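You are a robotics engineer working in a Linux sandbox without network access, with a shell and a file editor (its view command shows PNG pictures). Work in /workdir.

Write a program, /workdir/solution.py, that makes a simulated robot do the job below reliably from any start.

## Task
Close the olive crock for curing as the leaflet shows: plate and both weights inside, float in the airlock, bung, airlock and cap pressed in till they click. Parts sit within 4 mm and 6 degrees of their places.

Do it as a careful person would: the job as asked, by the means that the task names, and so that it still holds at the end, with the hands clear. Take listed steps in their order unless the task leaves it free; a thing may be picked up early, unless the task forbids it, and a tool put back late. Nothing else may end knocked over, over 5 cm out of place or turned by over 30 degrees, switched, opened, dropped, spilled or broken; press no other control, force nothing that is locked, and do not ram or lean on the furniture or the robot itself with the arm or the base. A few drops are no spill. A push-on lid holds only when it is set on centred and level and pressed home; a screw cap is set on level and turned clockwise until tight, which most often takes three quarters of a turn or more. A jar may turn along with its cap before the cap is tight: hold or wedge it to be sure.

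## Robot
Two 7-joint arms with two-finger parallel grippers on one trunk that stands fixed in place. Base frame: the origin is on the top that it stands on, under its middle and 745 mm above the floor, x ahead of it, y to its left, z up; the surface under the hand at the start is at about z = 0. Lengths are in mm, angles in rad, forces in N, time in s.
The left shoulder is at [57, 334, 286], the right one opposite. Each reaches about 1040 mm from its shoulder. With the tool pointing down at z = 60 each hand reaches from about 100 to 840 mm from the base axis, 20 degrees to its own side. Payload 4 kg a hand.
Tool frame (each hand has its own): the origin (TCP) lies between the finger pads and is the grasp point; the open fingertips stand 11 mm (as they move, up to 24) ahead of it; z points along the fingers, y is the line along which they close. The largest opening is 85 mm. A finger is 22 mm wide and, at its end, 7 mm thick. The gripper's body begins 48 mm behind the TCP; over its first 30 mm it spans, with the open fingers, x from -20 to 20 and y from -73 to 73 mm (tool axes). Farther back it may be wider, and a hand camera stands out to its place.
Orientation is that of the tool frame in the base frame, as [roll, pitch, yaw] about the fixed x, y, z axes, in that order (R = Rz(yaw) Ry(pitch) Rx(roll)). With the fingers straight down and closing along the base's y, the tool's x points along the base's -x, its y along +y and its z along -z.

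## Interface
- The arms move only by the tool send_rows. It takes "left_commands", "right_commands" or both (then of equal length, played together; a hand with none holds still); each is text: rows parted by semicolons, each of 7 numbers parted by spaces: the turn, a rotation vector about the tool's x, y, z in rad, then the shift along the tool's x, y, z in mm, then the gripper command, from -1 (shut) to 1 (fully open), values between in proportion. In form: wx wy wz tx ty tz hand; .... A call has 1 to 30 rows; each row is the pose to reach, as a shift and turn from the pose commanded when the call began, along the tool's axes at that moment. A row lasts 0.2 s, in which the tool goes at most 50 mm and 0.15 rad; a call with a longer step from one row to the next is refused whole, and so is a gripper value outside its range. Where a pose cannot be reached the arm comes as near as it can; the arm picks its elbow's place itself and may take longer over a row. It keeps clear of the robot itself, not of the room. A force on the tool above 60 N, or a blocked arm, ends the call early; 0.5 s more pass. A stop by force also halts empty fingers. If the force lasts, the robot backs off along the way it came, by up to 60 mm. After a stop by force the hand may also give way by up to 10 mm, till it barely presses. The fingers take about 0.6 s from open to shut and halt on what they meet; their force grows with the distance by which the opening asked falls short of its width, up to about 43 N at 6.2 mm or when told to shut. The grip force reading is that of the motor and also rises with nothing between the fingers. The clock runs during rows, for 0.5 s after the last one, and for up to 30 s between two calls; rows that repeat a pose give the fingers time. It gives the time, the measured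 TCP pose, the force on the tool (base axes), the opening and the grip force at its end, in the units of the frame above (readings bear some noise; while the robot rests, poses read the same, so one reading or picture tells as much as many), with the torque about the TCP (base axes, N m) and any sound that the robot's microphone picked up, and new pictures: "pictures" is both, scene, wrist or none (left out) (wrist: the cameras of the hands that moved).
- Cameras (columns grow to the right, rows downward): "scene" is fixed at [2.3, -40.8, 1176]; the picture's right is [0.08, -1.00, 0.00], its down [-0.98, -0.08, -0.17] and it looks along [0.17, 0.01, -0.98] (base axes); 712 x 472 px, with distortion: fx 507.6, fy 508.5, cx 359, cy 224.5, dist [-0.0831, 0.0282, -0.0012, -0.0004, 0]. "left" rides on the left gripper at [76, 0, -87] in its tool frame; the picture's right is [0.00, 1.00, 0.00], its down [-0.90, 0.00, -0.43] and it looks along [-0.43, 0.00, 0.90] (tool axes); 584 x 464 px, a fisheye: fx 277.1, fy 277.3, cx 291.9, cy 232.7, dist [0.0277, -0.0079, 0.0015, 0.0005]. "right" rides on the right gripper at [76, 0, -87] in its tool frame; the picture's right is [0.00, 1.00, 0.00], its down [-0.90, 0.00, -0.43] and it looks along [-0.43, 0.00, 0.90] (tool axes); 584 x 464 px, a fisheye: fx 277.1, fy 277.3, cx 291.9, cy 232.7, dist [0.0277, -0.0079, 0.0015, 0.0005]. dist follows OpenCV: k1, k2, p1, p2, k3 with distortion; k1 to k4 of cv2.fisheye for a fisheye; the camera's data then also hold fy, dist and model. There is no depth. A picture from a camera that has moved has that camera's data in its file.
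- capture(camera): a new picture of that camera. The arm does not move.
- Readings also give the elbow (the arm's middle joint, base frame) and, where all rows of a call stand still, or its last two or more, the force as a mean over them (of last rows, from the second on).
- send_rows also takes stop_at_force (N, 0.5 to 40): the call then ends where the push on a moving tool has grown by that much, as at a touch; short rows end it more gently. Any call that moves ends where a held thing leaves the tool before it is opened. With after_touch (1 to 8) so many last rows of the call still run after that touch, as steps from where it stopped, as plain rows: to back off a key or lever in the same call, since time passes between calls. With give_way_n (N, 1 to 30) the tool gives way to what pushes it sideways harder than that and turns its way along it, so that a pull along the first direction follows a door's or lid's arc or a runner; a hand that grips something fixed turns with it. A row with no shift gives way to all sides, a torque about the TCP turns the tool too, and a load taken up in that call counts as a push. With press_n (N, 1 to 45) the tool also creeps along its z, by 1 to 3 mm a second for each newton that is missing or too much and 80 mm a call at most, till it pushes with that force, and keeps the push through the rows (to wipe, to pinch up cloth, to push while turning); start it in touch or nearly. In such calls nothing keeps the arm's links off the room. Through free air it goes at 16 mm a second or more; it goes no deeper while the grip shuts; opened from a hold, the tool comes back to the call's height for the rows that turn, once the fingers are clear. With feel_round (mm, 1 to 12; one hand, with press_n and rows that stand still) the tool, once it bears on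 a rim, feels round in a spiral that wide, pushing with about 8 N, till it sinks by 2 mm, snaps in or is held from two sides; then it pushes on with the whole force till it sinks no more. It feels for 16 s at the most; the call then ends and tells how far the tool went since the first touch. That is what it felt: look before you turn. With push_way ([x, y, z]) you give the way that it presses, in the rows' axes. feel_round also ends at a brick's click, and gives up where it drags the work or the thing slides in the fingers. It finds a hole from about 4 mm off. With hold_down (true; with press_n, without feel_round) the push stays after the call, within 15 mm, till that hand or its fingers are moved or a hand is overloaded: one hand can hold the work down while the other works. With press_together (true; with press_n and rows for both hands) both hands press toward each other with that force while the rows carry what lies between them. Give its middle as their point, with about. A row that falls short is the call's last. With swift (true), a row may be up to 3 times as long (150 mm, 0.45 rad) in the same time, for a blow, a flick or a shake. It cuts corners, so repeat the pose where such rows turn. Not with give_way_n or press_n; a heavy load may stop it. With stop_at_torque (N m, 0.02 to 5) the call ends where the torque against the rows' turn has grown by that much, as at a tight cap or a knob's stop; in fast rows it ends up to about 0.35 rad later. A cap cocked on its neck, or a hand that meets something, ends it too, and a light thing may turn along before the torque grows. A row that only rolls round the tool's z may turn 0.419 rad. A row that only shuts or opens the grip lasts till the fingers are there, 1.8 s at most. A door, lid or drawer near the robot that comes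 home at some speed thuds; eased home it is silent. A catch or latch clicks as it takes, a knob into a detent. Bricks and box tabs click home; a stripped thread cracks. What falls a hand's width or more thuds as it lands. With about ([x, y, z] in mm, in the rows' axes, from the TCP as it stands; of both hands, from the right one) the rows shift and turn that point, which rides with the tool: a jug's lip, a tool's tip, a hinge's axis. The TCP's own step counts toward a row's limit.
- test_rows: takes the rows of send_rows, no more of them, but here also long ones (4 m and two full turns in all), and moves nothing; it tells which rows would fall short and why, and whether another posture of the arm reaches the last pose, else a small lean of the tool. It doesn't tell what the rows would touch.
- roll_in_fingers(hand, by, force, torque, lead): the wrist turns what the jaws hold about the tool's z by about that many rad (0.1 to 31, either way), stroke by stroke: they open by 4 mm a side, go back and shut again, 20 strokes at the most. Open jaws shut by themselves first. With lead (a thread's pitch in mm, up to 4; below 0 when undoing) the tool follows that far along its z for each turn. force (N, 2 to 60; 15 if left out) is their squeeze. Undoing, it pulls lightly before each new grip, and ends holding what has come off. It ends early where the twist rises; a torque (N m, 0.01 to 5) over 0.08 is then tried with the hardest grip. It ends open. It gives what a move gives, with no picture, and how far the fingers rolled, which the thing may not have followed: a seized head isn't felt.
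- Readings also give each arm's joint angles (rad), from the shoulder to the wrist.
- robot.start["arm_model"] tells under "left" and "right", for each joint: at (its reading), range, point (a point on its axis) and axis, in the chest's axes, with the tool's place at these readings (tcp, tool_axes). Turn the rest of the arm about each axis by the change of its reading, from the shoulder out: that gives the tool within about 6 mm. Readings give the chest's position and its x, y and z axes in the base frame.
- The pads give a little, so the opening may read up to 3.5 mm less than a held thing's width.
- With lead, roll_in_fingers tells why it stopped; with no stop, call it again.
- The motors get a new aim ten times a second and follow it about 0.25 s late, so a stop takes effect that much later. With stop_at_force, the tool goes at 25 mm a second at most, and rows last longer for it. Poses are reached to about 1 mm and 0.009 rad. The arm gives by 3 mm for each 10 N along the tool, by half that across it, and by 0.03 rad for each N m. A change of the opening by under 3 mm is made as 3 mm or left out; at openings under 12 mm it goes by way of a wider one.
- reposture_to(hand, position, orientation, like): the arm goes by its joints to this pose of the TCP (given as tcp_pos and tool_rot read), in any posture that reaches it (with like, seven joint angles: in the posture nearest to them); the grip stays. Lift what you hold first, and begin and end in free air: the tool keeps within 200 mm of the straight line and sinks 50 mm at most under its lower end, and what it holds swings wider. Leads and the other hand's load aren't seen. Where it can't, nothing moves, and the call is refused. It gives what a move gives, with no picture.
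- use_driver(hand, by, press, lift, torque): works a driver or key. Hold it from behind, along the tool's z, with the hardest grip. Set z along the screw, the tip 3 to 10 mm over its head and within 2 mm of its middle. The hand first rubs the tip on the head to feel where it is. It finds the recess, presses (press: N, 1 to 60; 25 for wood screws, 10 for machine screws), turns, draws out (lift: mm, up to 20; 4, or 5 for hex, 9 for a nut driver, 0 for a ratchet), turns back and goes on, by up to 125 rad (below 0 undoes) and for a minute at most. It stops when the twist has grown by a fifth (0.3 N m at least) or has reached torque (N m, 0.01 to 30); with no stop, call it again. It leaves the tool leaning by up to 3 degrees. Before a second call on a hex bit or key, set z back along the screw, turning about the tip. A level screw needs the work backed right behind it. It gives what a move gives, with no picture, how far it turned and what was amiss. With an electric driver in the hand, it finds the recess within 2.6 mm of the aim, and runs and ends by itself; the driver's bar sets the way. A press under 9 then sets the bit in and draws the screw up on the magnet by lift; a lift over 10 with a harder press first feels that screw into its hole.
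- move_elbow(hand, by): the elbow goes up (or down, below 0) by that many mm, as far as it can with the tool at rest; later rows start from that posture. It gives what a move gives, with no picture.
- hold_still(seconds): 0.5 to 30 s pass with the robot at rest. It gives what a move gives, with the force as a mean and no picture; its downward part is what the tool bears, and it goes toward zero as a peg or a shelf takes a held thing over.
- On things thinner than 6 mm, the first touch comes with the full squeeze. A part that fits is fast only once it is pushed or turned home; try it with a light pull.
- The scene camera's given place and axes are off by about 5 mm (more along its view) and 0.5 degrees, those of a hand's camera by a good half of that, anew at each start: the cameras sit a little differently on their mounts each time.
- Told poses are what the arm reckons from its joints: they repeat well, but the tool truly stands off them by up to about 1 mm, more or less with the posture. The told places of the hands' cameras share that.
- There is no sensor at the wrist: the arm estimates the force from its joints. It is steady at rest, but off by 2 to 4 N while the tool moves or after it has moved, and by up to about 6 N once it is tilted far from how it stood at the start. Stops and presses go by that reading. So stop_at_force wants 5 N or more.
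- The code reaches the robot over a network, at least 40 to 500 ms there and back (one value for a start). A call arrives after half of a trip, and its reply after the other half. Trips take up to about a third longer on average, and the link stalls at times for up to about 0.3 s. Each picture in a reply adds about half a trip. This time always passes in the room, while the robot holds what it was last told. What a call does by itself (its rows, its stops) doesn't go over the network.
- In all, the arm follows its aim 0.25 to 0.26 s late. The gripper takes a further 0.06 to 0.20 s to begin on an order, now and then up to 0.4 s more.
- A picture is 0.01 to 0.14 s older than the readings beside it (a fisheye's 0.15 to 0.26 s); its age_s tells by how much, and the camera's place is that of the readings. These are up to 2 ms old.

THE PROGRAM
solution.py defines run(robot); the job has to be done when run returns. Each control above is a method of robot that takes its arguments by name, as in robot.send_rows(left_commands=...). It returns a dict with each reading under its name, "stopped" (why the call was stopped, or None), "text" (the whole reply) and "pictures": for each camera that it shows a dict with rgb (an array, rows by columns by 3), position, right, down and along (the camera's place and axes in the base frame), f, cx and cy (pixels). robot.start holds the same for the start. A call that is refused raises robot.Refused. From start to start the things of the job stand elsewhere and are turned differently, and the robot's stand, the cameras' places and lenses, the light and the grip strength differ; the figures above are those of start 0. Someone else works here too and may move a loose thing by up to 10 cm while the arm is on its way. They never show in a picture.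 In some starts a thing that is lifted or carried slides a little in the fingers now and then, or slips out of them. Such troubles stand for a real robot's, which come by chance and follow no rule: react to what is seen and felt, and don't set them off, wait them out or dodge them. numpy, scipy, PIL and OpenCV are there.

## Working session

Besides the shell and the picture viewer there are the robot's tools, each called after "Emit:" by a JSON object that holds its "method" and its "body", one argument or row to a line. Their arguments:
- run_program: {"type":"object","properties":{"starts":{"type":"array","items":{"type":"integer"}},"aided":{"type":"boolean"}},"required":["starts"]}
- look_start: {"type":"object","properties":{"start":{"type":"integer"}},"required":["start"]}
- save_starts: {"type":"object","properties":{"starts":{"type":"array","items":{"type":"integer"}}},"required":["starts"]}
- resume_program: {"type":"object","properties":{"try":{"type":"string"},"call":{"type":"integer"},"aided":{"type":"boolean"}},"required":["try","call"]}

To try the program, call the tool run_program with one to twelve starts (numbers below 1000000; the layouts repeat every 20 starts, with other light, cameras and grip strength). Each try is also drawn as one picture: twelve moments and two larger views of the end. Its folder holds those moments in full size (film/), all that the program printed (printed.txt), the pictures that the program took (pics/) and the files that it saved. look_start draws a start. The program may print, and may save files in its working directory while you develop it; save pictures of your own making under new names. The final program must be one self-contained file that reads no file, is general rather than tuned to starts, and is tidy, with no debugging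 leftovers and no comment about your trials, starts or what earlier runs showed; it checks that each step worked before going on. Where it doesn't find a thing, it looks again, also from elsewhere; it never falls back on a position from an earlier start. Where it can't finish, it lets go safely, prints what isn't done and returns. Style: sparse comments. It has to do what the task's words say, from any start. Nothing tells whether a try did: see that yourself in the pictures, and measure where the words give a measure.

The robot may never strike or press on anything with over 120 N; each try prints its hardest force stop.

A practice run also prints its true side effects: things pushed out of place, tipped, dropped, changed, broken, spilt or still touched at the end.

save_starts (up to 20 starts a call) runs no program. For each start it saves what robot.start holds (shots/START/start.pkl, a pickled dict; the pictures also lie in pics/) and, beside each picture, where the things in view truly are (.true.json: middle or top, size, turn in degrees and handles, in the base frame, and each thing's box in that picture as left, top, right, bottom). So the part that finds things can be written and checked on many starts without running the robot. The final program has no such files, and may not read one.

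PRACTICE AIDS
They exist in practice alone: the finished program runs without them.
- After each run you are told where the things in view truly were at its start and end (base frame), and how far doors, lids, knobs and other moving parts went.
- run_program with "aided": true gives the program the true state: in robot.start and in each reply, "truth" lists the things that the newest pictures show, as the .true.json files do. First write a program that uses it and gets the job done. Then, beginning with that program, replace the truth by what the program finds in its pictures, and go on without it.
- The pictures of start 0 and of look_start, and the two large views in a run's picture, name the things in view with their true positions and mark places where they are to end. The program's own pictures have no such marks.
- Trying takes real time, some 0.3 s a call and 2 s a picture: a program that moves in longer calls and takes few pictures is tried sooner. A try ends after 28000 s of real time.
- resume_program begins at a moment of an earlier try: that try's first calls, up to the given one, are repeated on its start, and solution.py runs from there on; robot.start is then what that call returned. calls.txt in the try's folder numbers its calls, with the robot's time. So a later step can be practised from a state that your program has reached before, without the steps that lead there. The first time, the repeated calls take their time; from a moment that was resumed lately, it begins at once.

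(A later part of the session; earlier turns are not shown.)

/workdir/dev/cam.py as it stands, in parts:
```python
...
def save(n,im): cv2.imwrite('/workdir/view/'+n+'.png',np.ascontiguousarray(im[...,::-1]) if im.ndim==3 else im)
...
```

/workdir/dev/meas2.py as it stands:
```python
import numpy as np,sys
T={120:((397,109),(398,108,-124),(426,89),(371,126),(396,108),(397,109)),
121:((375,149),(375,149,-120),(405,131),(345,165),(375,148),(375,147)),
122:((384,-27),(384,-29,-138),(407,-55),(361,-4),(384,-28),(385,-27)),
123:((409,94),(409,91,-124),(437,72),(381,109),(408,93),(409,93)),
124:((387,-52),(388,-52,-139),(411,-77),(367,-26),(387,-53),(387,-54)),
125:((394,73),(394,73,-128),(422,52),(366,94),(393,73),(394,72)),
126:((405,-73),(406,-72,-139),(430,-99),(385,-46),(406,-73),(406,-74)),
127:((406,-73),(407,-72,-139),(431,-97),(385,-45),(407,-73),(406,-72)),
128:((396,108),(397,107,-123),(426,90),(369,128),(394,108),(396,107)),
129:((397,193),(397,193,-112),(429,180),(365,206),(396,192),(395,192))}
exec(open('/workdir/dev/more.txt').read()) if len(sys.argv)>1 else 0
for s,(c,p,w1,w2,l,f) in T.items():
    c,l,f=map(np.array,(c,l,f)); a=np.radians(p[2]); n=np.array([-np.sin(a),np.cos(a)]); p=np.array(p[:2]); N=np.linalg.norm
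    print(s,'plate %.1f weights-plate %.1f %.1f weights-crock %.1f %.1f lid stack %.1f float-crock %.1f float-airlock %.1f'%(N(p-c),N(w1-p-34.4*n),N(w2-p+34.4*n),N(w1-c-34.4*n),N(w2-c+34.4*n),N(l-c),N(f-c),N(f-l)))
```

Emit:
{"method": "run_program", "body": {
  "starts": [150,151,152,153,154,155,156,157,158,159]
}}

```text
start 150: the program ran to its end; ended at 657 s after 415 calls; force stops 0; side effects: none; picture: runs/049_start150/film.png
truly, at the start (base frame, mm): olive crock middle [383.0, -91.0, 58.0], turned -13.0 degrees; pressing plate middle [331.0, 326.0, 24.0], turned -60.0 degrees; half-moon weight middle [290.0, 182.0, 22.0], turned -90.0 degrees; half-moon weight middle [398.0, 183.0, 22.0], turned 90.0 degrees; crock lid middle [345.0, -353.0, 22.0], turned -90.0 degrees; airlock float middle [343.0, -503.0, 25.0], turned -90.0 degrees; rubber bung middle [226.0, -382.0, 19.0], turned 177.0 degrees; airlock body middle [440.0, -508.0, 38.0], turned -90.0 degrees; airlock cap middle [455.0, -420.0, 13.0], turned -90.0 degrees; airlock tray middle [355.0, -408.0, 11.0], turned -90.0 degrees; olive crock leaflet middle [612.0, -135.0, 133.0], turned -89.0 degrees; grooved pillar middle [296.0, -513.0, -110.0], turned -90.0 degrees; grooved pillar middle [232.0, -513.0, -110.0], turned -90.0 degrees; folded teal t-shirt middle [506.0, -398.0, -127.0], turned -89.0 degrees
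truly, at the end (base frame, mm): olive crock middle [382.0, -89.0, 58.0], turned -12.0 degrees; pressing plate middle [381.0, -90.0, 81.0], turned -141.0 degrees; half-moon weight middle [402.0, -115.0, 83.0], turned -139.0 degrees; half-moon weight middle [360.0, -65.0, 83.0], turned 40.0 degrees; crock lid middle [383.0, -91.0, 125.0], turned -63.0 degrees; airlock float middle [382.0, -90.0, 180.0], turned -40.0 degrees; rubber bung middle [383.0, -91.0, 144.0], turned -116.0 degrees; airlock body middle [383.0, -91.0, 174.0], turned -23.0 degrees; airlock cap middle [383.0, -91.0, 204.0], turned -41.0 degrees; balcony door left sash middle [289.0, 541.0, 362.0], slid to 0.0 (shut 0.0, open 600.0); airlock tray middle [355.0, -408.0, 11.0], turned -90.0 degrees; weights tray middle [351.0, 254.0, 6.0], turned -90.0 degrees
truly, parts that move: balcony door left sash slides from 0 (shut) to 600 (open) mm: 0 at the start, 0 to 0 on the way, 0 at the end
Trying again: the float is not where it was

start 151: the program ran to its end; ended at 595 s after 384 calls; force stops 0; side effects: none; picture: runs/049_start151/film.png
truly, at the start (base frame, mm): olive crock middle [393.0, 168.0, 58.0], turned -16.0 degrees; pressing plate middle [329.0, 569.0, 24.0], turned -60.0 degrees; half-moon weight middle [258.0, 385.0, 22.0], turned 149.0 degrees; half-moon weight middle [395.0, 425.0, 22.0], turned 90.0 degrees; crock lid middle [345.0, -153.0, 22.0], turned -90.0 degrees; airlock float middle [343.0, -303.0, 25.0], turned -90.0 degrees; rubber bung middle [225.0, -151.0, 19.0], turned -19.0 degrees; airlock body middle [440.0, -308.0, 38.0], turned -90.0 degrees; airlock cap middle [455.0, -220.0, 13.0], turned -90.0 degrees; olive crock leaflet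 middle [605.0, 127.0, 133.0], turned -90.0 degrees; airlock tray middle [355.0, -208.0, 11.0], turned -90.0 degrees; weights tray middle [348.0, 497.0, 6.0], turned -90.0 degrees
truly, at the end (base frame, mm): olive crock middle [393.0, 168.0, 58.0], turned -16.0 degrees; pressing plate middle [393.0, 168.0, 81.0], turned -116.0 degrees; half-moon weight middle [425.0, 154.0, 83.0], turned -115.0 degrees; half-moon weight middle [363.0, 183.0, 83.0], turned 65.0 degrees; crock lid middle [392.0, 167.0, 125.0], turned -64.0 degrees; airlock float middle [394.0, 167.0, 180.0], turned -39.0 degrees; rubber bung middle [392.0, 167.0, 144.0], turned -4.0 degrees; airlock body middle [392.0, 167.0, 174.0], turned -34.0 degrees; airlock cap middle [392.0, 167.0, 204.0], turned -67.0 degrees; balcony door left sash middle [289.0, 741.0, 362.0], slid to 0.0 (shut 0.0, open 600.0); weights tray middle [348.0, 497.0, 6.0], turned -90.0 degrees; airlock tray middle [355.0, -208.0, 11.0], turned -90.0 degrees
truly, parts that move: balcony door left sash slides from 0 (shut) to 600 (open) mm: 0 at the start, 0 to 0 on the way, 0 at the end

start 152: the program ran to its end; ended at 704 s after 404 calls; force stops 0; side effects: none; picture: runs/049_start152/film.png
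truly, at the start (base frame, mm): olive crock middle [389.0, 121.0, 58.0], turned -170.0 degrees; pressing plate middle [312.0, 567.0, 24.0], turned -63.0 degrees; half-moon weight middle [253.0, 406.0, 22.0], turned -154.0 degrees; half-moon weight middle [372.0, 420.0, 22.0], turned 87.0 degrees; crock lid middle [345.0, -153.0, 22.0], turned -90.0 degrees; airlock float middle [343.0, -303.0, 25.0], turned -90.0 degrees; rubber bung middle [199.0, -83.0, 14.0], turned -111.0 degrees; airlock body middle [440.0, -308.0, 38.0], turned -90.0 degrees; airlock cap middle [455.0, -220.0, 13.0], turned -90.0 degrees; airlock tray middle [355.0, -208.0, 11.0], turned -90.0 degrees; olive crock leaflet middle [605.0, 127.0, 133.0], turned -90.0 degrees
truly, at the end (base frame, mm): olive crock middle [389.0, 121.0, 58.0], turned -170.0 degrees; pressing plate middle [388.0, 120.0, 81.0], turned -123.0 degrees; half-moon weight middle [418.0, 102.0, 83.0], turned -122.0 degrees; half-moon weight middle [360.0, 139.0, 83.0], turned 58.0 degrees; crock lid middle [389.0, 121.0, 125.0], turned -65.0 degrees; airlock float middle [389.0, 121.0, 180.0], turned -45.0 degrees; rubber bung middle [389.0, 121.0, 144.0], turned -118.0 degrees; airlock body middle [389.0, 121.0, 174.0], turned -36.0 degrees; airlock cap middle [389.0, 121.0, 204.0], turned -52.0 degrees; balcony door left sash middle [289.0, 741.0, 362.0], slid to 0.0 (shut 0.0, open 600.0); weights tray middle [329.0, 494.0, 6.0], turned -93.0 degrees; airlock tray middle [355.0, -208.0, 11.0], turned -90.0 degrees
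truly, parts that move: balcony door left sash slides from 0 (shut) to 600 (open) mm: 0 at the start, 0 to 0 on the way, 0 at the end
Trying again: the plate is not where it was

start 153: the program ran to its end; ended at 568 s after 385 calls; force stops 0; side effects: none; picture: runs/049_start153/film.png
truly, at the start (base frame, mm): olive crock middle [341.0, -147.0, 58.0], turned -88.0 degrees; pressing plate middle [271.0, 270.0, 24.0], turned -63.0 degrees; half-moon weight middle [222.0, 128.0, 22.0], turned -93.0 degrees; half-moon weight middle [330.0, 122.0, 22.0], turned 87.0 degrees; crock lid middle [295.0, -403.0, 22.0], turned -90.0 degrees; airlock float middle [293.0, -553.0, 25.0], turned -90.0 degrees; rubber bung middle [222.0, -540.0, 19.0], turned 21.0 degrees; airlock body middle [390.0, -558.0, 38.0], turned -90.0 degrees; airlock cap middle [405.0, -470.0, 13.0], turned -90.0 degrees; olive crock leaflet middle [564.0, -115.0, 133.0], turned -90.0 degrees; airlock tray middle [305.0, -458.0, 11.0], turned -90.0 degrees
truly, at the end (base frame, mm): olive crock middle [341.0, -147.0, 58.0], turned -88.0 degrees; pressing plate middle [342.0, -147.0, 81.0], turned -149.0 degrees; half-moon weight middle [360.0, -177.0, 83.0], turned -149.0 degrees; half-moon weight middle [324.0, -117.0, 83.0], turned 31.0 degrees; crock lid middle [342.0, -147.0, 125.0], turned -42.0 degrees; airlock float middle [344.0, -145.0, 180.0], turned -14.0 degrees; rubber bung middle [342.0, -147.0, 144.0], turned 113.0 degrees; airlock body middle [342.0, -147.0, 174.0], turned -27.0 degrees; airlock cap middle [342.0, -147.0, 204.0], turned -43.0 degrees; balcony door left sash middle [239.0, 491.0, 362.0], slid to 0.0 (shut 0.0, open 600.0);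 airlock tray middle [305.0, -458.0, 11.0], turned -90.0 degrees; weights tray middle [287.0, 197.0, 6.0], turned -93.0 degrees
truly, parts that move: balcony door left sash slides from 0 (shut) to 600 (open) mm: 0 at the start, 0 to 0 on the way, 0 at the end

start 154: the program ran to its end; ended at 692 s after 426 calls; force stops 0; side effects: none; picture: runs/049_start154/film.png
truly, at the start (base frame, mm): olive crock middle [386.0, 111.0, 58.0], turned 79.0 degrees; pressing plate middle [335.0, 534.0, 24.0], turned -60.0 degrees; half-moon weight middle [293.0, 390.0, 22.0], turned -90.0 degrees; half-moon weight middle [402.0, 390.0, 22.0], turned 90.0 degrees; crock lid middle [345.0, -153.0, 22.0], turned -90.0 degrees; airlock float middle [343.0, -303.0, 25.0], turned -90.0 degrees; rubber bung middle [127.0, -209.0, 14.0], turned -12.0 degrees; airlock body middle [440.0, -308.0, 38.0], turned -90.0 degrees; airlock cap middle [455.0, -220.0, 13.0], turned -90.0 degrees; olive crock leaflet middle [605.0, 127.0, 133.0], turned -90.0 degrees; airlock tray middle [355.0, -208.0, 11.0], turned -90.0 degrees
truly, at the end (base frame, mm): olive crock middle [386.0, 111.0, 58.0], turned 79.0 degrees; pressing plate middle [386.0, 110.0, 81.0], turned -124.0 degrees; half-moon weight middle [415.0, 91.0, 83.0], turned -124.0 degrees; half-moon weight middle [356.0, 128.0, 83.0], turned 56.0 degrees; crock lid middle [386.0, 110.0, 125.0], turned -66.0 degrees; airlock float middle [387.0, 111.0, 180.0], turned -44.0 degrees; rubber bung middle [386.0, 110.0, 144.0], turned -17.0 degrees; airlock body middle [386.0, 110.0, 174.0], turned -36.0 degrees; airlock cap middle [386.0, 110.0, 204.0], turned -51.0 degrees; balcony door left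 sash middle [289.0, 741.0, 362.0], slid to 0.0 (shut 0.0, open 600.0); weights tray middle [355.0, 462.0, 6.0], turned -90.0 degrees; airlock tray middle [355.0, -208.0, 11.0], turned -90.0 degrees
truly, parts that move: balcony door left sash slides from 0 (shut) to 600 (open) mm: 0 at the start, 0 to 0 on the way, 0 at the end

start 155: the program ran to its end; ended at 635 s after 378 calls; force stops 0; side effects: none; picture: runs/049_start155/film.png
truly, at the start (base frame, mm): olive crock middle [385.0, -82.0, 58.0], turned 15.0 degrees; pressing plate middle [313.0, 362.0, 24.0], turned -60.0 degrees; half-moon weight middle [274.0, 190.0, 22.0], turned 135.0 degrees; half-moon weight middle [380.0, 219.0, 22.0], turned 90.0 degrees; crock lid middle [345.0, -353.0, 22.0], turned -90.0 degrees; airlock float middle [343.0, -503.0, 25.0], turned -90.0 degrees; rubber bung middle [247.0, -482.0, 19.0], turned 165.0 degrees; airlock body middle [440.0, -508.0, 38.0], turned -90.0 degrees; airlock cap middle [455.0, -420.0, 13.0], turned -90.0 degrees; olive crock leaflet middle [605.0, -73.0, 133.0], turned -90.0 degrees; airlock tray middle [355.0, -408.0, 11.0], turned -90.0 degrees
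truly, at the end (base frame, mm): olive crock middle [385.0, -82.0, 58.0], turned 15.0 degrees; pressing plate middle [385.0, -82.0, 81.0], turned -142.0 degrees; half-moon weight middle [406.0, -107.0, 83.0], turned -142.0 degrees; half-moon weight middle [366.0, -54.0, 83.0], turned 38.0 degrees; crock lid middle [385.0, -81.0, 125.0], turned -53.0 degrees; airlock float middle [384.0, -81.0, 180.0], turned -23.0 degrees; rubber bung middle [385.0, -81.0, 144.0], turned -127.0 degrees; airlock body middle [385.0, -81.0, 174.0], turned -23.0 degrees; airlock cap middle [385.0, -81.0, 204.0], turned -38.0 degrees; balcony door left sash middle [289.0, 541.0, 362.0], slid to 0.0 (shut 0.0, open 600.0); weights tray middle [333.0, 291.0, 6.0], turned -90.0 degrees; airlock tray middle [355.0, -408.0, 11.0], turned -90.0 degrees
truly, parts that move: balcony door left sash slides from 0 (shut) to 600 (open) mm: 0 at the start, 0 to 0 on the way, 0 at the end

start 156: the program ran to its end; ended at 652 s after 405 calls; force stops 0; side effects: none; picture: runs/049_start156/film.png
truly, at the start (base frame, mm): olive crock middle [375.0, 7.0, 58.0], turned -84.0 degrees; pressing plate middle [323.0, 393.0, 24.0], turned -59.0 degrees; half-moon weight middle [266.0, 228.0, 22.0], turned 34.0 degrees; half-moon weight middle [392.0, 251.0, 22.0], turned 91.0 degrees; crock lid middle [345.0, -303.0, 22.0], turned -90.0 degrees; airlock float middle [343.0, -453.0, 25.0], turned -90.0 degrees; rubber bung middle [128.0, -243.0, 14.0], turned -68.0 degrees; airlock body middle [440.0, -458.0, 38.0], turned -90.0 degrees; airlock cap middle [455.0, -370.0, 13.0], turned -90.0 degrees; olive crock leaflet middle [605.0, -23.0, 133.0], turned -90.0 degrees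; airlock tray middle [355.0, -358.0, 11.0], turned -90.0 degrees
truly, at the end (base frame, mm): olive crock middle [376.0, 7.0, 58.0], turned -84.0 degrees; pressing plate middle [376.0, 8.0, 81.0], turned -135.0 degrees; half-moon weight middle [401.0, -16.0, 83.0], turned -135.0 degrees; half-moon weight middle [352.0, 32.0, 83.0], turned 45.0 degrees; crock lid middle [376.0, 7.0, 125.0], turned -42.0 degrees; airlock float middle [375.0, 5.0, 180.0], turned -5.0 degrees; rubber bung middle [376.0, 7.0, 144.0], turned -80.0 degrees; airlock body middle [376.0, 7.0, 174.0], turned -28.0 degrees; airlock cap middle [376.0, 7.0, 204.0], turned -44.0 degrees; balcony door left sash middle [289.0, 591.0, 362.0], slid to 0.0 (shut 0.0, open 600.0); weights tray middle [344.0, 321.0, 6.0], turned -89.0 degrees; airlock tray middle [355.0, -358.0, 11.0], turned -90.0 degrees
truly, parts that move: balcony door left sash slides from 0 (shut) to 600 (open) mm: 0 at the start, 0 to 0 on the way, 0 at the end
Trying again: the bung is not where it was

start 157: the program ran to its end; ended at 621 s after 386 calls; force stops 0; side effects: none; picture: runs/049_start157/film.png
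truly, at the start (base frame, mm): olive crock middle [400.0, 126.0, 58.0], turned 77.0 degrees; pressing plate middle [307.0, 543.0, 24.0], turned -58.0 degrees; half-moon weight middle [270.0, 398.0, 22.0], turned -88.0 degrees; half-moon weight middle [378.0, 401.0, 22.0], turned 92.0 degrees; crock lid middle [345.0, -153.0, 22.0], turned -90.0 degrees; airlock float middle [343.0, -303.0, 25.0], turned -90.0 degrees; rubber bung middle [90.0, -110.0, 14.0], turned 43.0 degrees; airlock body middle [440.0, -308.0, 38.0], turned -90.0 degrees; airlock cap middle [455.0, -220.0, 13.0], turned -90.0 degrees; olive crock leaflet middle [605.0, 127.0, 133.0], turned -90.0 degrees; airlock tray middle [355.0, -208.0, 11.0], turned -90.0 degrees; weights tray middle [329.0, 472.0, 6.0], turned -88.0 degrees
truly, at the end (base frame, mm): olive crock middle [400.0, 126.0, 58.0], turned 77.0 degrees; pressing plate middle [400.0, 126.0, 81.0], turned -121.0 degrees; half-moon weight middle [430.0, 109.0, 83.0], turned -120.0 degrees; half-moon weight middle [370.0, 143.0, 83.0], turned 59.0 degrees; crock lid middle [401.0, 126.0, 125.0], turned -66.0 degrees; airlock float middle [401.0, 125.0, 180.0], turned -46.0 degrees; rubber bung middle [401.0, 126.0, 144.0], turned 51.0 degrees; airlock body middle [401.0, 126.0, 174.0], turned -37.0 degrees; airlock cap middle [401.0, 126.0, 204.0], turned -67.0 degrees; balcony door left sash middle [289.0, 741.0, 362.0], slid to 0.0 (shut 0.0, open 600.0); weights tray middle [329.0, 472.0, 6.0], turned -88.0 degrees; airlock tray middle [355.0, -208.0, 11.0], turned -90.0 degrees
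truly, parts that move: balcony door left sash slides from 0 (shut) to 600 (open) mm: 0 at the start, 0 to 0 on the way, 0 at the end

start 158: the program ran to its end; ended at 722 s after 386 calls; force stops 0; side effects: none; picture: runs/049_start158/film.png
truly, at the start (base frame, mm): olive crock middle [411.0, 131.0, 58.0], turned -90.0 degrees; pressing plate middle [307.0, 559.0, 24.0], turned -65.0 degrees; half-moon weight middle [223.0, 398.0, 22.0], turned 141.0 degrees; half-moon weight middle [362.0, 410.0, 22.0], turned 85.0 degrees; crock lid middle [345.0, -153.0, 22.0], turned -90.0 degrees; airlock float middle [343.0, -303.0, 25.0], turned -90.0 degrees; rubber bung middle [153.0, -166.0, 14.0], turned 67.0 degrees; airlock body middle [440.0, -308.0, 38.0], turned -90.0 degrees; airlock cap middle [455.0, -220.0, 13.0], turned -90.0 degrees; olive crock leaflet middle [605.0, 127.0, 133.0], turned -90.0 degrees; airlock tray middle [355.0, -208.0, 11.0], turned -90.0 degrees; weights tray middle [321.0, 486.0, 6.0], turned -95.0 degrees
truly, at the end (base frame, mm): olive crock middle [411.0, 131.0, 58.0], turned -90.0 degrees; pressing plate middle [412.0, 130.0, 81.0], turned -120.0 degrees; half-moon weight middle [443.0, 113.0, 83.0], turned -120.0 degrees; half-moon weight middle [383.0, 148.0, 83.0], turned 60.0 degrees; crock lid middle [410.0, 130.0, 125.0], turned -67.0 degrees; airlock float middle [411.0, 131.0, 180.0], turned -42.0 degrees; rubber bung middle [410.0, 130.0, 144.0], turned 61.0 degrees; airlock body middle [410.0, 130.0, 174.0], turned -27.0 degrees; airlock cap middle [410.0, 130.0, 204.0], turned -53.0 degrees; balcony door left sash middle [289.0, 741.0, 362.0], slid to 0.0 (shut 0.0, open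 600.0); weights tray middle [321.0, 486.0, 6.0], turned -95.0 degrees; airlock tray middle [355.0, -208.0, 11.0], turned -90.0 degrees
truly, parts that move: balcony door left sash slides from 0 (shut) to 600 (open) mm: 0 at the start, 0 to 0 on the way, 0 at the end

start 159: the program ran to its end; ended at 577 s after 384 calls; force stops 0; side effects: none; picture: runs/049_start159/film.png
truly, at the start (base frame, mm): olive crock middle [394.0, 156.0, 58.0], turned -13.0 degrees; pressing plate middle [309.0, 547.0, 24.0], turned -57.0 degrees; half-moon weight middle [274.0, 402.0, 22.0], turned -88.0 degrees; half-moon weight middle [382.0, 406.0, 22.0], turned 93.0 degrees; crock lid middle [345.0, -153.0, 22.0], turned -90.0 degrees; airlock float middle [343.0, -303.0, 25.0], turned -90.0 degrees; rubber bung middle [87.0, -161.0, 14.0], turned -140.0 degrees; airlock body middle [440.0, -308.0, 38.0], turned -90.0 degrees; airlock cap middle [455.0, -220.0, 13.0], turned -90.0 degrees; olive crock leaflet middle [605.0, 127.0, 133.0], turned -90.0 degrees; airlock tray middle [355.0, -208.0, 11.0], turned -90.0 degrees; weights tray middle [332.0, 476.0, 6.0], turned -87.0 degrees
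truly, at the end (base frame, mm): olive crock middle [394.0, 156.0, 58.0], turned -13.0 degrees; pressing plate middle [394.0, 156.0, 81.0], turned -118.0 degrees; half-moon weight middle [424.0, 141.0, 83.0], turned -119.0 degrees; half-moon weight middle [363.0, 173.0, 83.0], turned 61.0 degrees; crock lid middle [393.0, 155.0, 125.0], turned -65.0 degrees; airlock float middle [392.0, 154.0, 180.0], turned -42.0 degrees; rubber bung middle [393.0, 155.0, 144.0], turned -165.0 degrees; airlock body middle [393.0, 155.0, 174.0], turned -34.0 degrees; airlock cap middle [393.0, 155.0, 204.0], turned -52.0 degrees; balcony door left sash middle [289.0, 741.0, 362.0], slid to 0.0 (shut 0.0, open 600.0); weights tray middle [332.0, 476.0, 6.0], turned -87.0 degrees; airlock tray middle [355.0, -208.0, 11.0], turned -90.0 degrees
truly, parts that move: balcony door left sash slides from 0 (shut) to 600 (open) mm: 0 at the start, 0 to 0 on the way, 0 at the end
```

```bash
cd /workdir && cp solution.py final_v3.py && rm -rf src_v3 && cp -r src src_v3; cat > dev/more.txt <<'EOF'
T={150:((382,-89),(381,-90,-141),(402,-115),(360,-65),(383,-91),(382,-90)),
151:((393,168),(393,168,-116),(425,154),(363,183),(392,167),(394,167)),
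152:((389,121),(388,120,-123),(418,102),(360,139),(389,121),(389,121)),
153:((341,-147),(342,-147,-149),(360,-177),(324,-117),(342,-147),(344,-145)),
154:((386,111),(386,110,-124),(415,91),(356,128),(386,110),(387,111)),
155:((385,-82),(385,-82,-142),(406,-107),(366,-54),(385,-81),(384,-81)),
156:((376,7),(376,8,-135),(401,-16),(352,32),(376,7),(375,5)),
157:((400,126),(400,126,-121),(430,109),(370,143),(401,126),(401,125)),
158:((411,131),(412,130,-120),(443,113),(383,148),(410,130),(411,131)),
159:((394,156),(394,156,-118),(424,141),(363,173),(393,155),(392,154))}
EOF
python3 dev/meas2.py 1; cat runs/049*/printed.txt; python3 - <<'EOF'
from PIL import Image
import glob
fs=sorted(glob.glob('/workdir/runs/049*/film.png'))
W=Image.new('RGB',(1600,560))
for i,f in enumerate(fs):
    im=Image.open(f).crop((40,600,600,1000)).resize((400,286)).crop((40,0,360,280))
    W.paste(im,(320*(i%5),280*(i//5)))
W.save('/workdir/view/ends049.png')
EOF
```

```text
150 plate 1.4 weights-plate 1.9 1.9 weights-crock 1.8 2.8 lid stack 2.2 float-crock 1.0 float-airlock 1.4
151 plate 0.0 weights-plate 1.5 0.9 weights-crock 1.5 0.9 lid stack 1.4 float-crock 1.4 float-airlock 2.0
152 plate 1.4 weights-plate 1.4 0.9 weights-crock 0.3 0.8 lid stack 0.0 float-crock 0.0 float-airlock 0.0
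153 plate 1.0 weights-plate 0.6 0.6 weights-crock 1.4 0.9 lid stack 1.0 float-crock 3.6 float-airlock 2.8
154 plate 1.0 weights-plate 0.5 1.9 weights-crock 0.9 2.7 lid stack 1.0 float-crock 1.0 float-airlock 1.4
155 plate 0.0 weights-plate 2.1 2.4 weights-crock 2.1 2.4 lid stack 1.0 float-crock 1.4 float-airlock 1.0
156 plate 1.0 weights-plate 0.7 0.5 weights-crock 1.5 0.7 lid stack 0.0 float-crock 2.2 float-airlock 2.2
157 plate 0.0 weights-plate 0.9 0.9 weights-crock 0.9 0.9 lid stack 1.0 float-crock 1.4 float-airlock 1.0
158 plate 1.4 weights-plate 1.2 1.1 weights-crock 2.3 1.8 lid stack 1.4 float-crock 0.0 float-airlock 1.4
159 plate 0.0 weights-plate 1.2 1.1 weights-crock 1.2 1.1 lid stack 1.4 float-crock 2.8 float-airlock 1.4
Trying again: the float is not where it was
Trying again: the plate is not where it was
Trying again: the bung is not where it was
```

View /workdir/view/ends049.png

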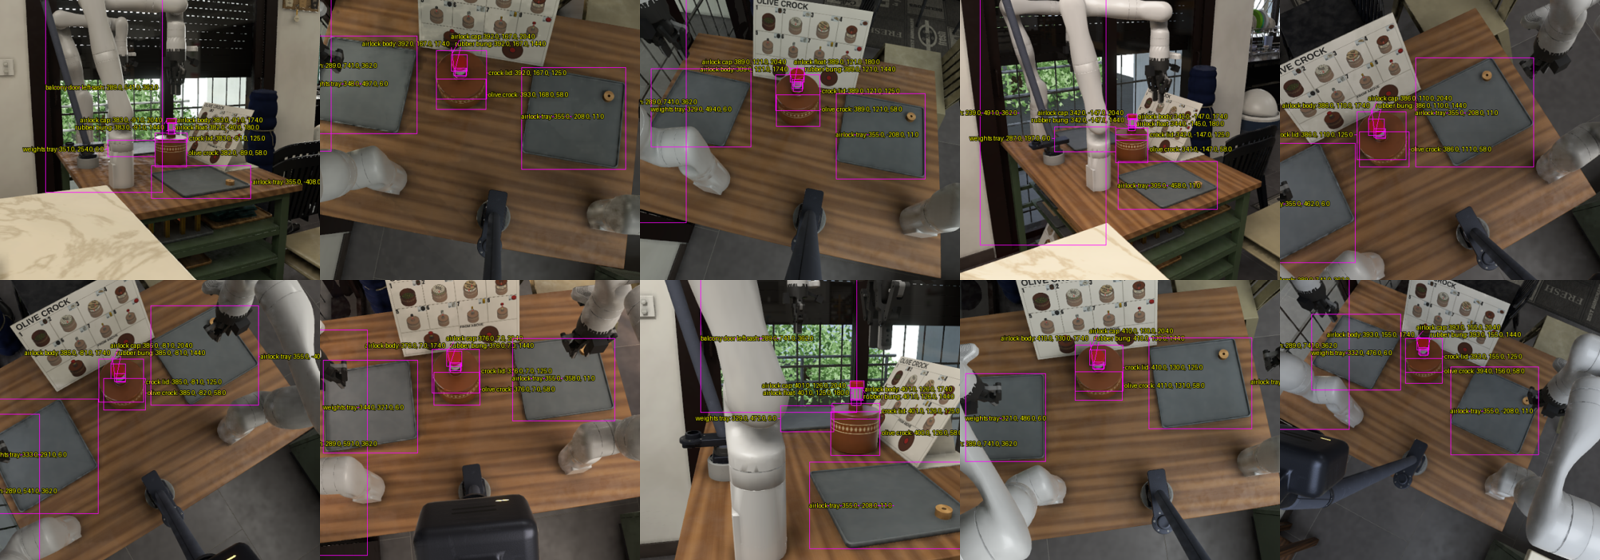

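Emit:
{"method": "run_program", "body": {
  "starts": [140,141,142,143,144,145,146,147,148,149]
}}

```text
start 140: the program ran to its end; ended at 570 s after 375 calls; force stops 0; side effects: none; picture: runs/050_start140/film.png
truly, at the start (base frame, mm): olive crock middle [397.0, 109.0, 58.0], turned 21.0 degrees; pressing plate middle [321.0, 521.0, 24.0], turned -57.0 degrees; half-moon weight middle [255.0, 353.0, 22.0], turned 36.0 degrees; half-moon weight middle [394.0, 380.0, 22.0], turned 93.0 degrees; crock lid middle [344.0, -156.0, 22.0], turned -90.0 degrees; airlock float middle [340.0, -306.0, 25.0], turned -90.0 degrees; rubber bung middle [104.0, -129.0, 14.0], turned -127.0 degrees; airlock body middle [437.0, -311.0, 38.0], turned -90.0 degrees; airlock cap middle [453.0, -224.0, 13.0], turned -90.0 degrees; olive crock leaflet middle [605.0, 127.0, 133.0], turned -90.0 degrees; airlock tray middle [353.0, -211.0, 11.0], turned -90.0 degrees
truly, at the end (base frame, mm): olive crock middle [397.0, 109.0, 58.0], turned 21.0 degrees; pressing plate middle [397.0, 109.0, 81.0], turned -123.0 degrees; half-moon weight middle [427.0, 89.0, 83.0], turned -123.0 degrees; half-moon weight middle [368.0, 127.0, 83.0], turned 56.0 degrees; crock lid middle [397.0, 108.0, 125.0], turned -68.0 degrees; airlock float middle [399.0, 107.0, 180.0], turned -46.0 degrees; rubber bung middle [397.0, 108.0, 144.0], turned -149.0 degrees; airlock body middle [397.0, 108.0, 174.0], turned -37.0 degrees; airlock cap middle [397.0, 108.0, 204.0], turned -53.0 degrees; balcony door left sash middle [289.0, 741.0, 362.0], slid to 0.0 (shut 0.0, open 600.0); weights tray middle [344.0, 450.0, 6.0], turned -87.0 degrees; airlock tray middle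 [353.0, -211.0, 11.0], turned -90.0 degrees
truly, parts that move: balcony door left sash slides from 0 (shut) to 600 (open) mm: 0 at the start, 0 to 0 on the way, 0 at the end

start 141: the program ran to its end; ended at 594 s after 385 calls; force stops 0; side effects: none; picture: runs/050_start141/film.png
truly, at the start (base frame, mm): olive crock middle [375.0, 149.0, 58.0], turned 5.0 degrees; pressing plate middle [303.0, 569.0, 24.0], turned -60.0 degrees; half-moon weight middle [262.0, 425.0, 22.0], turned -90.0 degrees; half-moon weight middle [370.0, 426.0, 22.0], turned 90.0 degrees; crock lid middle [345.0, -153.0, 22.0], turned -90.0 degrees; airlock float middle [343.0, -303.0, 25.0], turned -90.0 degrees; rubber bung middle [115.0, -251.0, 14.0], turned 36.0 degrees; airlock body middle [440.0, -308.0, 38.0], turned -90.0 degrees; airlock cap middle [455.0, -220.0, 13.0], turned -90.0 degrees; olive crock leaflet middle [605.0, 127.0, 133.0], turned -90.0 degrees; airlock tray middle [355.0, -208.0, 11.0], turned -90.0 degrees; weights tray middle [323.0, 498.0, 6.0], turned -90.0 degrees
truly, at the end (base frame, mm): olive crock middle [375.0, 149.0, 58.0], turned 5.0 degrees; pressing plate middle [375.0, 149.0, 81.0], turned -120.0 degrees; half-moon weight middle [404.0, 131.0, 83.0], turned -121.0 degrees; half-moon weight middle [345.0, 166.0, 83.0], turned 59.0 degrees; crock lid middle [373.0, 149.0, 125.0], turned -63.0 degrees; airlock float middle [373.0, 150.0, 180.0], turned -42.0 degrees; rubber bung middle [373.0, 149.0, 144.0], turned 0.0 degrees; airlock body middle [373.0, 149.0, 174.0], turned -33.0 degrees; airlock cap middle [373.0, 149.0, 204.0], turned -66.0 degrees; balcony door left sash middle [289.0, 741.0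, 362.0], slid to 0.0 (shut 0.0, open 600.0); weights tray middle [323.0, 498.0, 6.0], turned -90.0 degrees; airlock tray middle [355.0, -208.0, 11.0], turned -90.0 degrees
truly, parts that move: balcony door left sash slides from 0 (shut) to 600 (open) mm: 0 at the start, 0 to 0 on the way, 0 at the end

start 142: the program ran to its end; ended at 679 s after 392 calls; force stops 0; side effects: none; picture: runs/050_start142/film.png
truly, at the start (base frame, mm): olive crock middle [384.0, -27.0, 58.0], turned -96.0 degrees; pressing plate middle [328.0, 342.0, 24.0], turned -63.0 degrees; half-moon weight middle [283.0, 174.0, 22.0], turned -129.0 degrees; half-moon weight middle [386.0, 194.0, 22.0], turned 87.0 degrees; crock lid middle [345.0, -353.0, 22.0], turned -90.0 degrees; airlock float middle [343.0, -503.0, 25.0], turned -90.0 degrees; rubber bung middle [198.0, -483.0, 14.0], turned -32.0 degrees; airlock body middle [440.0, -508.0, 38.0], turned -90.0 degrees; airlock cap middle [455.0, -420.0, 13.0], turned -90.0 degrees; olive crock leaflet middle [605.0, -73.0, 133.0], turned -90.0 degrees; airlock tray middle [355.0, -408.0, 11.0], turned -90.0 degrees
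truly, at the end (base frame, mm): olive crock middle [384.0, -27.0, 58.0], turned -96.0 degrees; pressing plate middle [384.0, -27.0, 81.0], turned -138.0 degrees; half-moon weight middle [408.0, -52.0, 83.0], turned -138.0 degrees; half-moon weight middle [361.0, -1.0, 83.0], turned 42.0 degrees; crock lid middle [382.0, -27.0, 125.0], turned -47.0 degrees; airlock float middle [382.0, -27.0, 180.0], turned -32.0 degrees; rubber bung middle [382.0, -27.0, 144.0], turned 58.0 degrees; airlock body middle [382.0, -27.0, 174.0], turned -17.0 degrees; airlock cap middle [382.0, -27.0, 204.0], turned -28.0 degrees; balcony door left sash middle [289.0, 541.0, 362.0], slid to 0.0 (shut 0.0, open 600.0); weights tray middle [344.0, 269.0, 6.0], turned -93.0 degrees; airlock tray middle [355.0, -408.0, 11.0], turned -90.0 degrees
truly, parts that move: balcony door left sash slides from 0 (shut) to 600 (open) mm: 0 at the start, 0 to 0 on the way, 0 at the end

start 143: the program ran to its end; ended at 655 s after 397 calls; force stops 0; side effects: none; picture: runs/050_start143/film.png
truly, at the start (base frame, mm): olive crock middle [409.0, 93.0, 58.0], turned -92.0 degrees; pressing plate middle [323.0, 530.0, 24.0], turned -57.0 degrees; half-moon weight middle [288.0, 384.0, 22.0], turned -87.0 degrees; half-moon weight middle [396.0, 389.0, 22.0], turned 93.0 degrees; crock lid middle [345.0, -153.0, 22.0], turned -90.0 degrees; airlock float middle [343.0, -303.0, 25.0], turned -90.0 degrees; rubber bung middle [95.0, -83.0, 14.0], turned -72.0 degrees; airlock body middle [440.0, -308.0, 38.0], turned -90.0 degrees; airlock cap middle [455.0, -220.0, 13.0], turned -90.0 degrees; olive crock leaflet middle [610.0, 113.0, 133.0], turned -89.0 degrees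; airlock tray middle [355.0, -208.0, 11.0], turned -90.0 degrees; weights tray middle [346.0, 459.0, 6.0], turned -87.0 degrees
truly, at the end (base frame, mm): olive crock middle [409.0, 94.0, 58.0], turned -92.0 degrees; pressing plate middle [408.0, 94.0, 81.0], turned -124.0 degrees; half-moon weight middle [437.0, 75.0, 83.0], turned -124.0 degrees; half-moon weight middle [380.0, 113.0, 83.0], turned 57.0 degrees; crock lid middle [410.0, 93.0, 125.0], turned -70.0 degrees; airlock float middle [409.0, 93.0, 180.0], turned -54.0 degrees; rubber bung middle [410.0, 93.0, 144.0], turned -97.0 degrees; airlock body middle [410.0, 93.0, 174.0], turned -39.0 degrees; airlock cap middle [410.0, 93.0, 204.0], turned -58.0 degrees; balcony door left sash middle [289.0, 741.0, 362.0], slid to 0.0 (shut 0.0, open 600.0); weights tray middle [346.0, 459.0, 6.0], turned -87.0 degrees; airlock tray middle [355.0, -208.0, 11.0], turned -90.0 degrees
truly, parts that move: balcony door left sash slides from 0 (shut) to 600 (open) mm: 0 at the start, 0 to 0 on the way, 0 at the end
Trying again: the float is not where it was

start 144: the program ran to its end; ended at 546 s after 378 calls; force stops 0; side effects: none; picture: runs/050_start144/film.png
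truly, at the start (base frame, mm): olive crock middle [387.0, -52.0, 58.0], turned -86.0 degrees; pressing plate middle [323.0, 414.0, 24.0], turned -60.0 degrees; half-moon weight middle [282.0, 270.0, 22.0], turned -90.0 degrees; half-moon weight middle [390.0, 271.0, 22.0], turned 90.0 degrees; crock lid middle [345.0, -303.0, 22.0], turned -90.0 degrees; airlock float middle [343.0, -453.0, 25.0], turned -90.0 degrees; rubber bung middle [147.0, -301.0, 14.0], turned -164.0 degrees; airlock body middle [440.0, -458.0, 38.0], turned -90.0 degrees; airlock cap middle [455.0, -370.0, 13.0], turned -90.0 degrees; olive crock leaflet middle [612.0, -10.0, 133.0], turned -90.0 degrees; airlock tray middle [355.0, -358.0, 11.0], turned -90.0 degrees
truly, at the end (base frame, mm): olive crock middle [387.0, -52.0, 58.0], turned -86.0 degrees; pressing plate middle [387.0, -52.0, 81.0], turned -140.0 degrees; half-moon weight middle [411.0, -78.0, 83.0], turned -139.0 degrees; half-moon weight middle [365.0, -27.0, 83.0], turned 41.0 degrees; crock lid middle [388.0, -52.0, 125.0], turned -49.0 degrees; airlock float middle [388.0, -53.0, 180.0], turned -12.0 degrees; rubber bung middle [388.0, -52.0, 144.0], turned -137.0 degrees; airlock body middle [388.0, -52.0, 174.0], turned -34.0 degrees; airlock cap middle [388.0, -52.0, 204.0], turned -34.0 degrees; balcony door left sash middle [289.0, 591.0, 362.0], slid to 0.0 (shut 0.0, open 600.0); weights tray middle [343.0, 342.0, 6.0], turned -90.0 degrees; airlock tray middle [355.0, -358.0, 11.0], turned -90.0 degrees
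truly, parts that move: balcony door left sash slides from 0 (shut) to 600 (open) mm: 0 at the start, 0 to 0 on the way, 0 at the end

start 145: the program ran to its end; ended at 673 s after 418 calls; force stops 0; side effects: none; picture: runs/050_start145/film.png
truly, at the start (base frame, mm): olive crock middle [394.0, 73.0, 58.0], turned -91.0 degrees; pressing plate middle [327.0, 521.0, 24.0], turned -59.0 degrees; half-moon weight middle [266.0, 357.0, 22.0], turned 135.0 degrees; half-moon weight middle [395.0, 377.0, 22.0], turned 91.0 degrees; crock lid middle [345.0, -153.0, 22.0], turned -90.0 degrees; airlock float middle [343.0, -303.0, 25.0], turned -90.0 degrees; rubber bung middle [97.0, -149.0, 14.0], turned 110.0 degrees; airlock body middle [440.0, -308.0, 38.0], turned -90.0 degrees; airlock cap middle [455.0, -220.0, 13.0], turned -90.0 degrees; olive crock leaflet middle [605.0, 127.0, 133.0], turned -90.0 degrees; airlock tray middle [355.0, -208.0, 11.0], turned -90.0 degrees; weights tray middle [348.0, 449.0, 6.0], turned -89.0 degrees
truly, at the end (base frame, mm): olive crock middle [394.0, 73.0, 58.0], turned -91.0 degrees; pressing plate middle [393.0, 72.0, 81.0], turned -128.0 degrees; half-moon weight middle [421.0, 50.0, 83.0], turned -128.0 degrees; half-moon weight middle [366.0, 93.0, 83.0], turned 51.0 degrees; crock lid middle [392.0, 72.0, 125.0], turned -70.0 degrees; airlock float middle [393.0, 72.0, 180.0], turned -48.0 degrees; rubber bung middle [392.0, 72.0, 144.0], turned 87.0 degrees; airlock body middle [392.0, 72.0, 174.0], turned -40.0 degrees; airlock cap middle [392.0, 72.0, 204.0], turned -70.0 degrees; weights tray middle [348.0, 449.0, 6.0], turned -89.0 degrees; balcony door left sash middle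 [289.0, 741.0, 362.0], slid to 0.0 (shut 0.0, open 600.0); airlock tray middle [355.0, -208.0, 11.0], turned -90.0 degrees
truly, parts that move: balcony door left sash slides from 0 (shut) to 600 (open) mm: 0 at the start, 0 to 0 on the way, 0 at the end; brown carton left bottom flap turns from 90 (shut) to 0 (open) degrees: 0 at the start, 0 to 0 on the way, 0 at the end; brown carton right bottom flap turns from 90 (shut) to 0 (open) degrees: -0 at the start, -0 to -0 on the way, -0 at the end; brown carton back bottom flap turns from 90 (shut) to 0 (open) degrees: 0 at the start, 0 to 0 on the way, 0 at the end; brown carton front bottom flap turns from 90 (shut) to 0 (open) degrees: 0 at the start, 0 to 0 on the way, 0 at the end
Trying again: the bung is not where it was

start 146: the program ran to its end; ended at 578 s after 403 calls; force stops 0; side effects: none; picture: runs/050_start146/film.png
truly, at the start (base frame, mm): olive crock middle [406.0, -73.0, 58.0], turned -100.0 degrees; pressing plate middle [316.0, 400.0, 24.0], turned -57.0 degrees; half-moon weight middle [283.0, 254.0, 22.0], turned -87.0 degrees; half-moon weight middle [391.0, 260.0, 22.0], turned 93.0 degrees; crock lid middle [345.0, -303.0, 22.0], turned -90.0 degrees; airlock float middle [343.0, -453.0, 25.0], turned -90.0 degrees; rubber bung middle [122.0, -193.0, 14.0], turned -119.0 degrees; airlock body middle [440.0, -458.0, 38.0], turned -90.0 degrees; airlock cap middle [455.0, -370.0, 13.0], turned -90.0 degrees; olive crock leaflet middle [605.0, -23.0, 133.0], turned -90.0 degrees; airlock tray middle [355.0, -358.0, 11.0], turned -90.0 degrees
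truly, at the end (base frame, mm): olive crock middle [406.0, -73.0, 58.0], turned -100.0 degrees; pressing plate middle [405.0, -73.0, 81.0], turned -140.0 degrees; half-moon weight middle [429.0, -98.0, 83.0], turned -140.0 degrees; half-moon weight middle [384.0, -46.0, 83.0], turned 41.0 degrees; crock lid middle [405.0, -72.0, 125.0], turned -54.0 degrees; airlock float middle [405.0, -74.0, 180.0], turned -19.0 degrees; rubber bung middle [405.0, -72.0, 144.0], turned -158.0 degrees; airlock body middle [405.0, -72.0, 174.0], turned -39.0 degrees; airlock cap middle [405.0, -72.0, 204.0], turned -53.0 degrees; balcony door left sash middle [289.0, 591.0, 362.0], slid to 0.0 (shut 0.0, open 600.0); weights tray middle [340.0, 329.0, 6.0], turned -87.0 degrees; airlock tray middle [355.0, -358.0, 11.0], turned -90.0 degrees
truly, parts that move: balcony door left sash slides from 0 (shut) to 600 (open) mm: 0 at the start, 0 to 0 on the way, 0 at the end

start 147: the program ran to its end; ended at 579 s after 385 calls; force stops 0; side effects: none; picture: runs/050_start147/film.png
truly, at the start (base frame, mm): olive crock middle [406.0, -73.0, 58.0], turned 1.0 degrees; pressing plate middle [322.0, 353.0, 24.0], turned -64.0 degrees; half-moon weight middle [270.0, 213.0, 22.0], turned -94.0 degrees; half-moon weight middle [378.0, 205.0, 22.0], turned 86.0 degrees; crock lid middle [345.0, -353.0, 22.0], turned -90.0 degrees; airlock float middle [343.0, -503.0, 25.0], turned -90.0 degrees; rubber bung middle [233.0, -416.0, 19.0], turned 88.0 degrees; airlock body middle [440.0, -508.0, 38.0], turned -90.0 degrees; airlock cap middle [455.0, -420.0, 13.0], turned -90.0 degrees; olive crock leaflet middle [610.0, -41.0, 133.0], turned -90.0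 degrees; airlock tray middle [355.0, -408.0, 11.0], turned -90.0 degrees
truly, at the end (base frame, mm): olive crock middle [406.0, -73.0, 58.0], turned 1.0 degrees; pressing plate middle [406.0, -73.0, 81.0], turned -139.0 degrees; half-moon weight middle [430.0, -99.0, 83.0], turned -140.0 degrees; half-moon weight middle [384.0, -46.0, 83.0], turned 41.0 degrees; crock lid middle [406.0, -74.0, 125.0], turned -54.0 degrees; airlock float middle [406.0, -74.0, 180.0], turned -24.0 degrees; rubber bung middle [406.0, -74.0, 144.0], turned 141.0 degrees; airlock body middle [406.0, -74.0, 174.0], turned -23.0 degrees; airlock cap middle [406.0, -74.0, 204.0], turned -38.0 degrees; balcony door left sash middle [289.0, 541.0, 362.0], slid to 0.0 (shut 0.0, open 600.0); weights tray middle [337.0, 280.0, 6.0], turned -94.0 degrees; airlock tray middle [355.0, -408.0, 11.0], turned -90.0 degrees
truly, parts that move: balcony door left sash slides from 0 (shut) to 600 (open) mm: 0 at the start, 0 to 0 on the way, 0 at the end

start 148: the program ran to its end; ended at 631 s after 410 calls; force stops 0; side effects: none; picture: runs/050_start148/film.png
truly, at the start (base frame, mm): olive crock middle [396.0, 108.0, 58.0], turned -14.0 degrees; pressing plate middle [301.0, 551.0, 24.0], turned -56.0 degrees; half-moon weight middle [250.0, 362.0, 22.0], turned 155.0 degrees; half-moon weight middle [377.0, 412.0, 22.0], turned 94.0 degrees; crock lid middle [345.0, -153.0, 22.0], turned -90.0 degrees; airlock float middle [343.0, -303.0, 25.0], turned -90.0 degrees; rubber bung middle [133.0, -194.0, 14.0], turned -136.0 degrees; airlock body middle [440.0, -308.0, 38.0], turned -90.0 degrees; airlock cap middle [455.0, -220.0, 13.0], turned -90.0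 degrees; olive crock leaflet middle [612.0, 134.0, 133.0], turned -90.0 degrees; airlock tray middle [355.0, -208.0, 11.0], turned -90.0 degrees; weights tray middle [326.0, 481.0, 6.0], turned -86.0 degrees
truly, at the end (base frame, mm): olive crock middle [396.0, 108.0, 58.0], turned -15.0 degrees; pressing plate middle [396.0, 108.0, 81.0], turned -123.0 degrees; half-moon weight middle [424.0, 89.0, 83.0], turned -124.0 degrees; half-moon weight middle [367.0, 127.0, 83.0], turned 56.0 degrees; crock lid middle [396.0, 108.0, 125.0], turned -67.0 degrees; airlock float middle [396.0, 108.0, 180.0], turned -46.0 degrees; rubber bung middle [396.0, 108.0, 144.0], turned -144.0 degrees; airlock body middle [396.0, 108.0, 174.0], turned -38.0 degrees; airlock cap middle [396.0, 108.0, 204.0], turned -53.0 degrees; balcony door left sash middle [289.0, 741.0, 362.0], slid to 0.0 (shut 0.0, open 600.0); weights tray middle [326.0, 481.0, 6.0], turned -86.0 degrees; airlock tray middle [355.0, -208.0, 11.0], turned -90.0 degrees
truly, parts that move: balcony door left sash slides from 0 (shut) to 600 (open) mm: 0 at the start, 0 to 0 on the way, 0 at the end

start 149: the program ran to its end; ended at 746 s after 408 calls; force stops 0; side effects: none; picture: runs/050_start149/film.png
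truly, at the start (base frame, mm): olive crock middle [397.0, 193.0, 58.0], turned 2.0 degrees; pressing plate middle [316.0, 556.0, 24.0], turned -65.0 degrees; half-moon weight middle [236.0, 390.0, 22.0], turned 153.0 degrees; half-moon weight middle [370.0, 407.0, 22.0], turned 85.0 degrees; crock lid middle [345.0, -153.0, 22.0], turned -90.0 degrees; airlock float middle [343.0, -303.0, 25.0], turned -90.0 degrees; rubber bung middle [94.0, -117.0, 14.0], turned 39.0 degrees; airlock body middle [440.0, -308.0, 38.0], turned -90.0 degrees; airlock cap middle [455.0, -220.0, 13.0], turned -90.0 degrees; olive crock leaflet middle [612.0, 214.0, 133.0], turned -90.0 degrees; airlock tray middle [355.0, -208.0, 11.0], turned -90.0 degrees; weights tray middle [329.0, 483.0, 6.0], turned -95.0 degrees
truly, at the end (base frame, mm): olive crock middle [397.0, 193.0, 58.0], turned 2.0 degrees; pressing plate middle [397.0, 194.0, 81.0], turned -113.0 degrees; half-moon weight middle [429.0, 179.0, 83.0], turned -113.0 degrees; half-moon weight middle [365.0, 207.0, 83.0], turned 67.0 degrees; crock lid middle [395.0, 192.0, 125.0], turned -63.0 degrees; airlock float middle [396.0, 191.0, 180.0], turned -41.0 degrees; rubber bung middle [395.0, 192.0, 144.0], turned 17.0 degrees; airlock body middle [395.0, 192.0, 174.0], turned -25.0 degrees; airlock cap middle [395.0, 192.0, 204.0], turned -62.0 degrees; balcony door left sash middle [289.0, 741.0, 362.0], slid to 0.0 (shut 0.0, open 600.0); weights tray middle [329.0, 483.0, 6.0], turned -95.0 degrees; airlock tray middle [355.0, -208.0, 11.0], turned -90.0 degrees
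truly, parts that move: balcony door left sash slides from 0 (shut) to 600 (open) mm: 0 at the start, 0 to 0 on the way, 0 at the end; brown carton back bottom flap turns from 90 (shut) to 0 (open) degrees: 0 at the start, 0 to 0 on the way, 0 at the end; brown carton right bottom flap turns from 90 (shut) to 0 (open) degrees: -0 at the start, -0 to -0 on the way, -0 at the end; brown carton left bottom flap turns from 90 (shut) to 0 (open) degrees: 0 at the start, 0 to 0 on the way, 0 at the end; brown carton front bottom flap turns from 90 (shut) to 0 (open) degrees: 0 at the start, 0 to 0 on the way, 0 at the end
```

```bash
cd /workdir && cat >> dev/more.txt <<'EOF'
T.update({140:((397,109),(397,109,-123),(427,89),(368,127),(397,108),(399,107)),
141:((375,149),(375,149,-120),(404,131),(345,166),(373,149),(373,150)),
142:((384,-27),(384,-27,-138),(408,-52),(361,-1),(382,-27),(382,-27)),
143:((409,94),(408,94,-124),(437,75),(380,113),(410,93),(409,93)),
144:((387,-52),(387,-52,-140),(411,-78),(365,-27),(388,-52),(388,-53)),
145:((394,73),(393,72,-128),(421,50),(366,93),(392,72),(393,72)),
146:((406,-73),(405,-73,-140),(429,-98),(384,-46),(405,-72),(405,-74)),
147:((406,-73),(406,-73,-139),(430,-99),(384,-46),(406,-74),(406,-74)),
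148:((396,108),(396,108,-123),(424,89),(367,127),(396,108),(396,108)),
149:((397,193),(397,194,-113),(429,179),(365,207),(395,192),(396,191))})
EOF
python3 dev/meas2.py 1 | tail -10; grep -H . runs/049*/printed.txt runs/050*/printed.txt; cmp solution.py final_v3.py && cmp solution.py runs/050_start149/solution.py && echo same; grep -nE "open\(|truth|import |json|pickle" solution.py; python3 - <<'EOF'
from PIL import Image
import glob
fs=sorted(glob.glob('/workdir/runs/050*/film.png'))
W=Image.new('RGB',(1600,560))
for i,f in enumerate(fs):
    im=Image.open(f).crop((40,600,600,1000)).resize((400,286)).crop((40,0,360,280))
    W.paste(im,(320*(i%5),280*(i//5)))
W.save('/workdir/view/ends050.png')
EOF
```

```text
140 plate 0.0 weights-plate 1.7 0.8 weights-crock 1.7 0.8 lid stack 1.0 float-crock 2.8 float-airlock 2.2
141 plate 0.0 weights-plate 1.1 0.3 weights-crock 1.1 0.3 lid stack 2.0 float-crock 2.2 float-airlock 1.0
142 plate 0.0 weights-plate 1.1 0.4 weights-crock 1.1 0.4 lid stack 2.0 float-crock 2.0 float-airlock 0.0
143 plate 1.0 weights-plate 0.5 0.6 weights-crock 0.6 0.5 lid stack 1.4 float-crock 1.0 float-airlock 1.0
144 plate 0.0 weights-plate 1.9 1.4 weights-crock 1.9 1.4 lid stack 1.0 float-crock 1.4 float-airlock 1.0
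145 plate 1.4 weights-plate 1.2 0.2 weights-crock 1.8 1.5 lid stack 2.2 float-crock 1.4 float-airlock 1.0
146 plate 1.0 weights-plate 2.3 1.3 weights-crock 1.6 0.7 lid stack 1.4 float-crock 1.4 float-airlock 2.0
147 plate 0.0 weights-plate 1.4 1.2 weights-crock 1.4 1.2 lid stack 1.0 float-crock 1.0 float-airlock 0.0
148 plate 0.0 weights-plate 0.9 0.3 weights-crock 0.9 0.3 lid stack 0.0 float-crock 0.0 float-airlock 0.0
149 plate 1.0 weights-plate 1.6 0.6 weights-crock 0.7 0.7 lid stack 2.2 float-crock 2.2 float-airlock 1.4
runs/049_start150/printed.txt:Trying again: the float is not where it was
runs/049_start152/printed.txt:Trying again: the plate is not where it was
runs/049_start156/printed.txt:Trying again: the bung is not where it was
runs/050_start143/printed.txt:Trying again: the float is not where it was
runs/050_start145/printed.txt:Trying again: the bung is not where it was
same
2:from contextlib import suppress
3:from dataclasses import dataclass, replace
4:from itertools import cycle, product
6:import cv2
7:import numpy as np
8:from scipy.spatial.transform import Rotation
```

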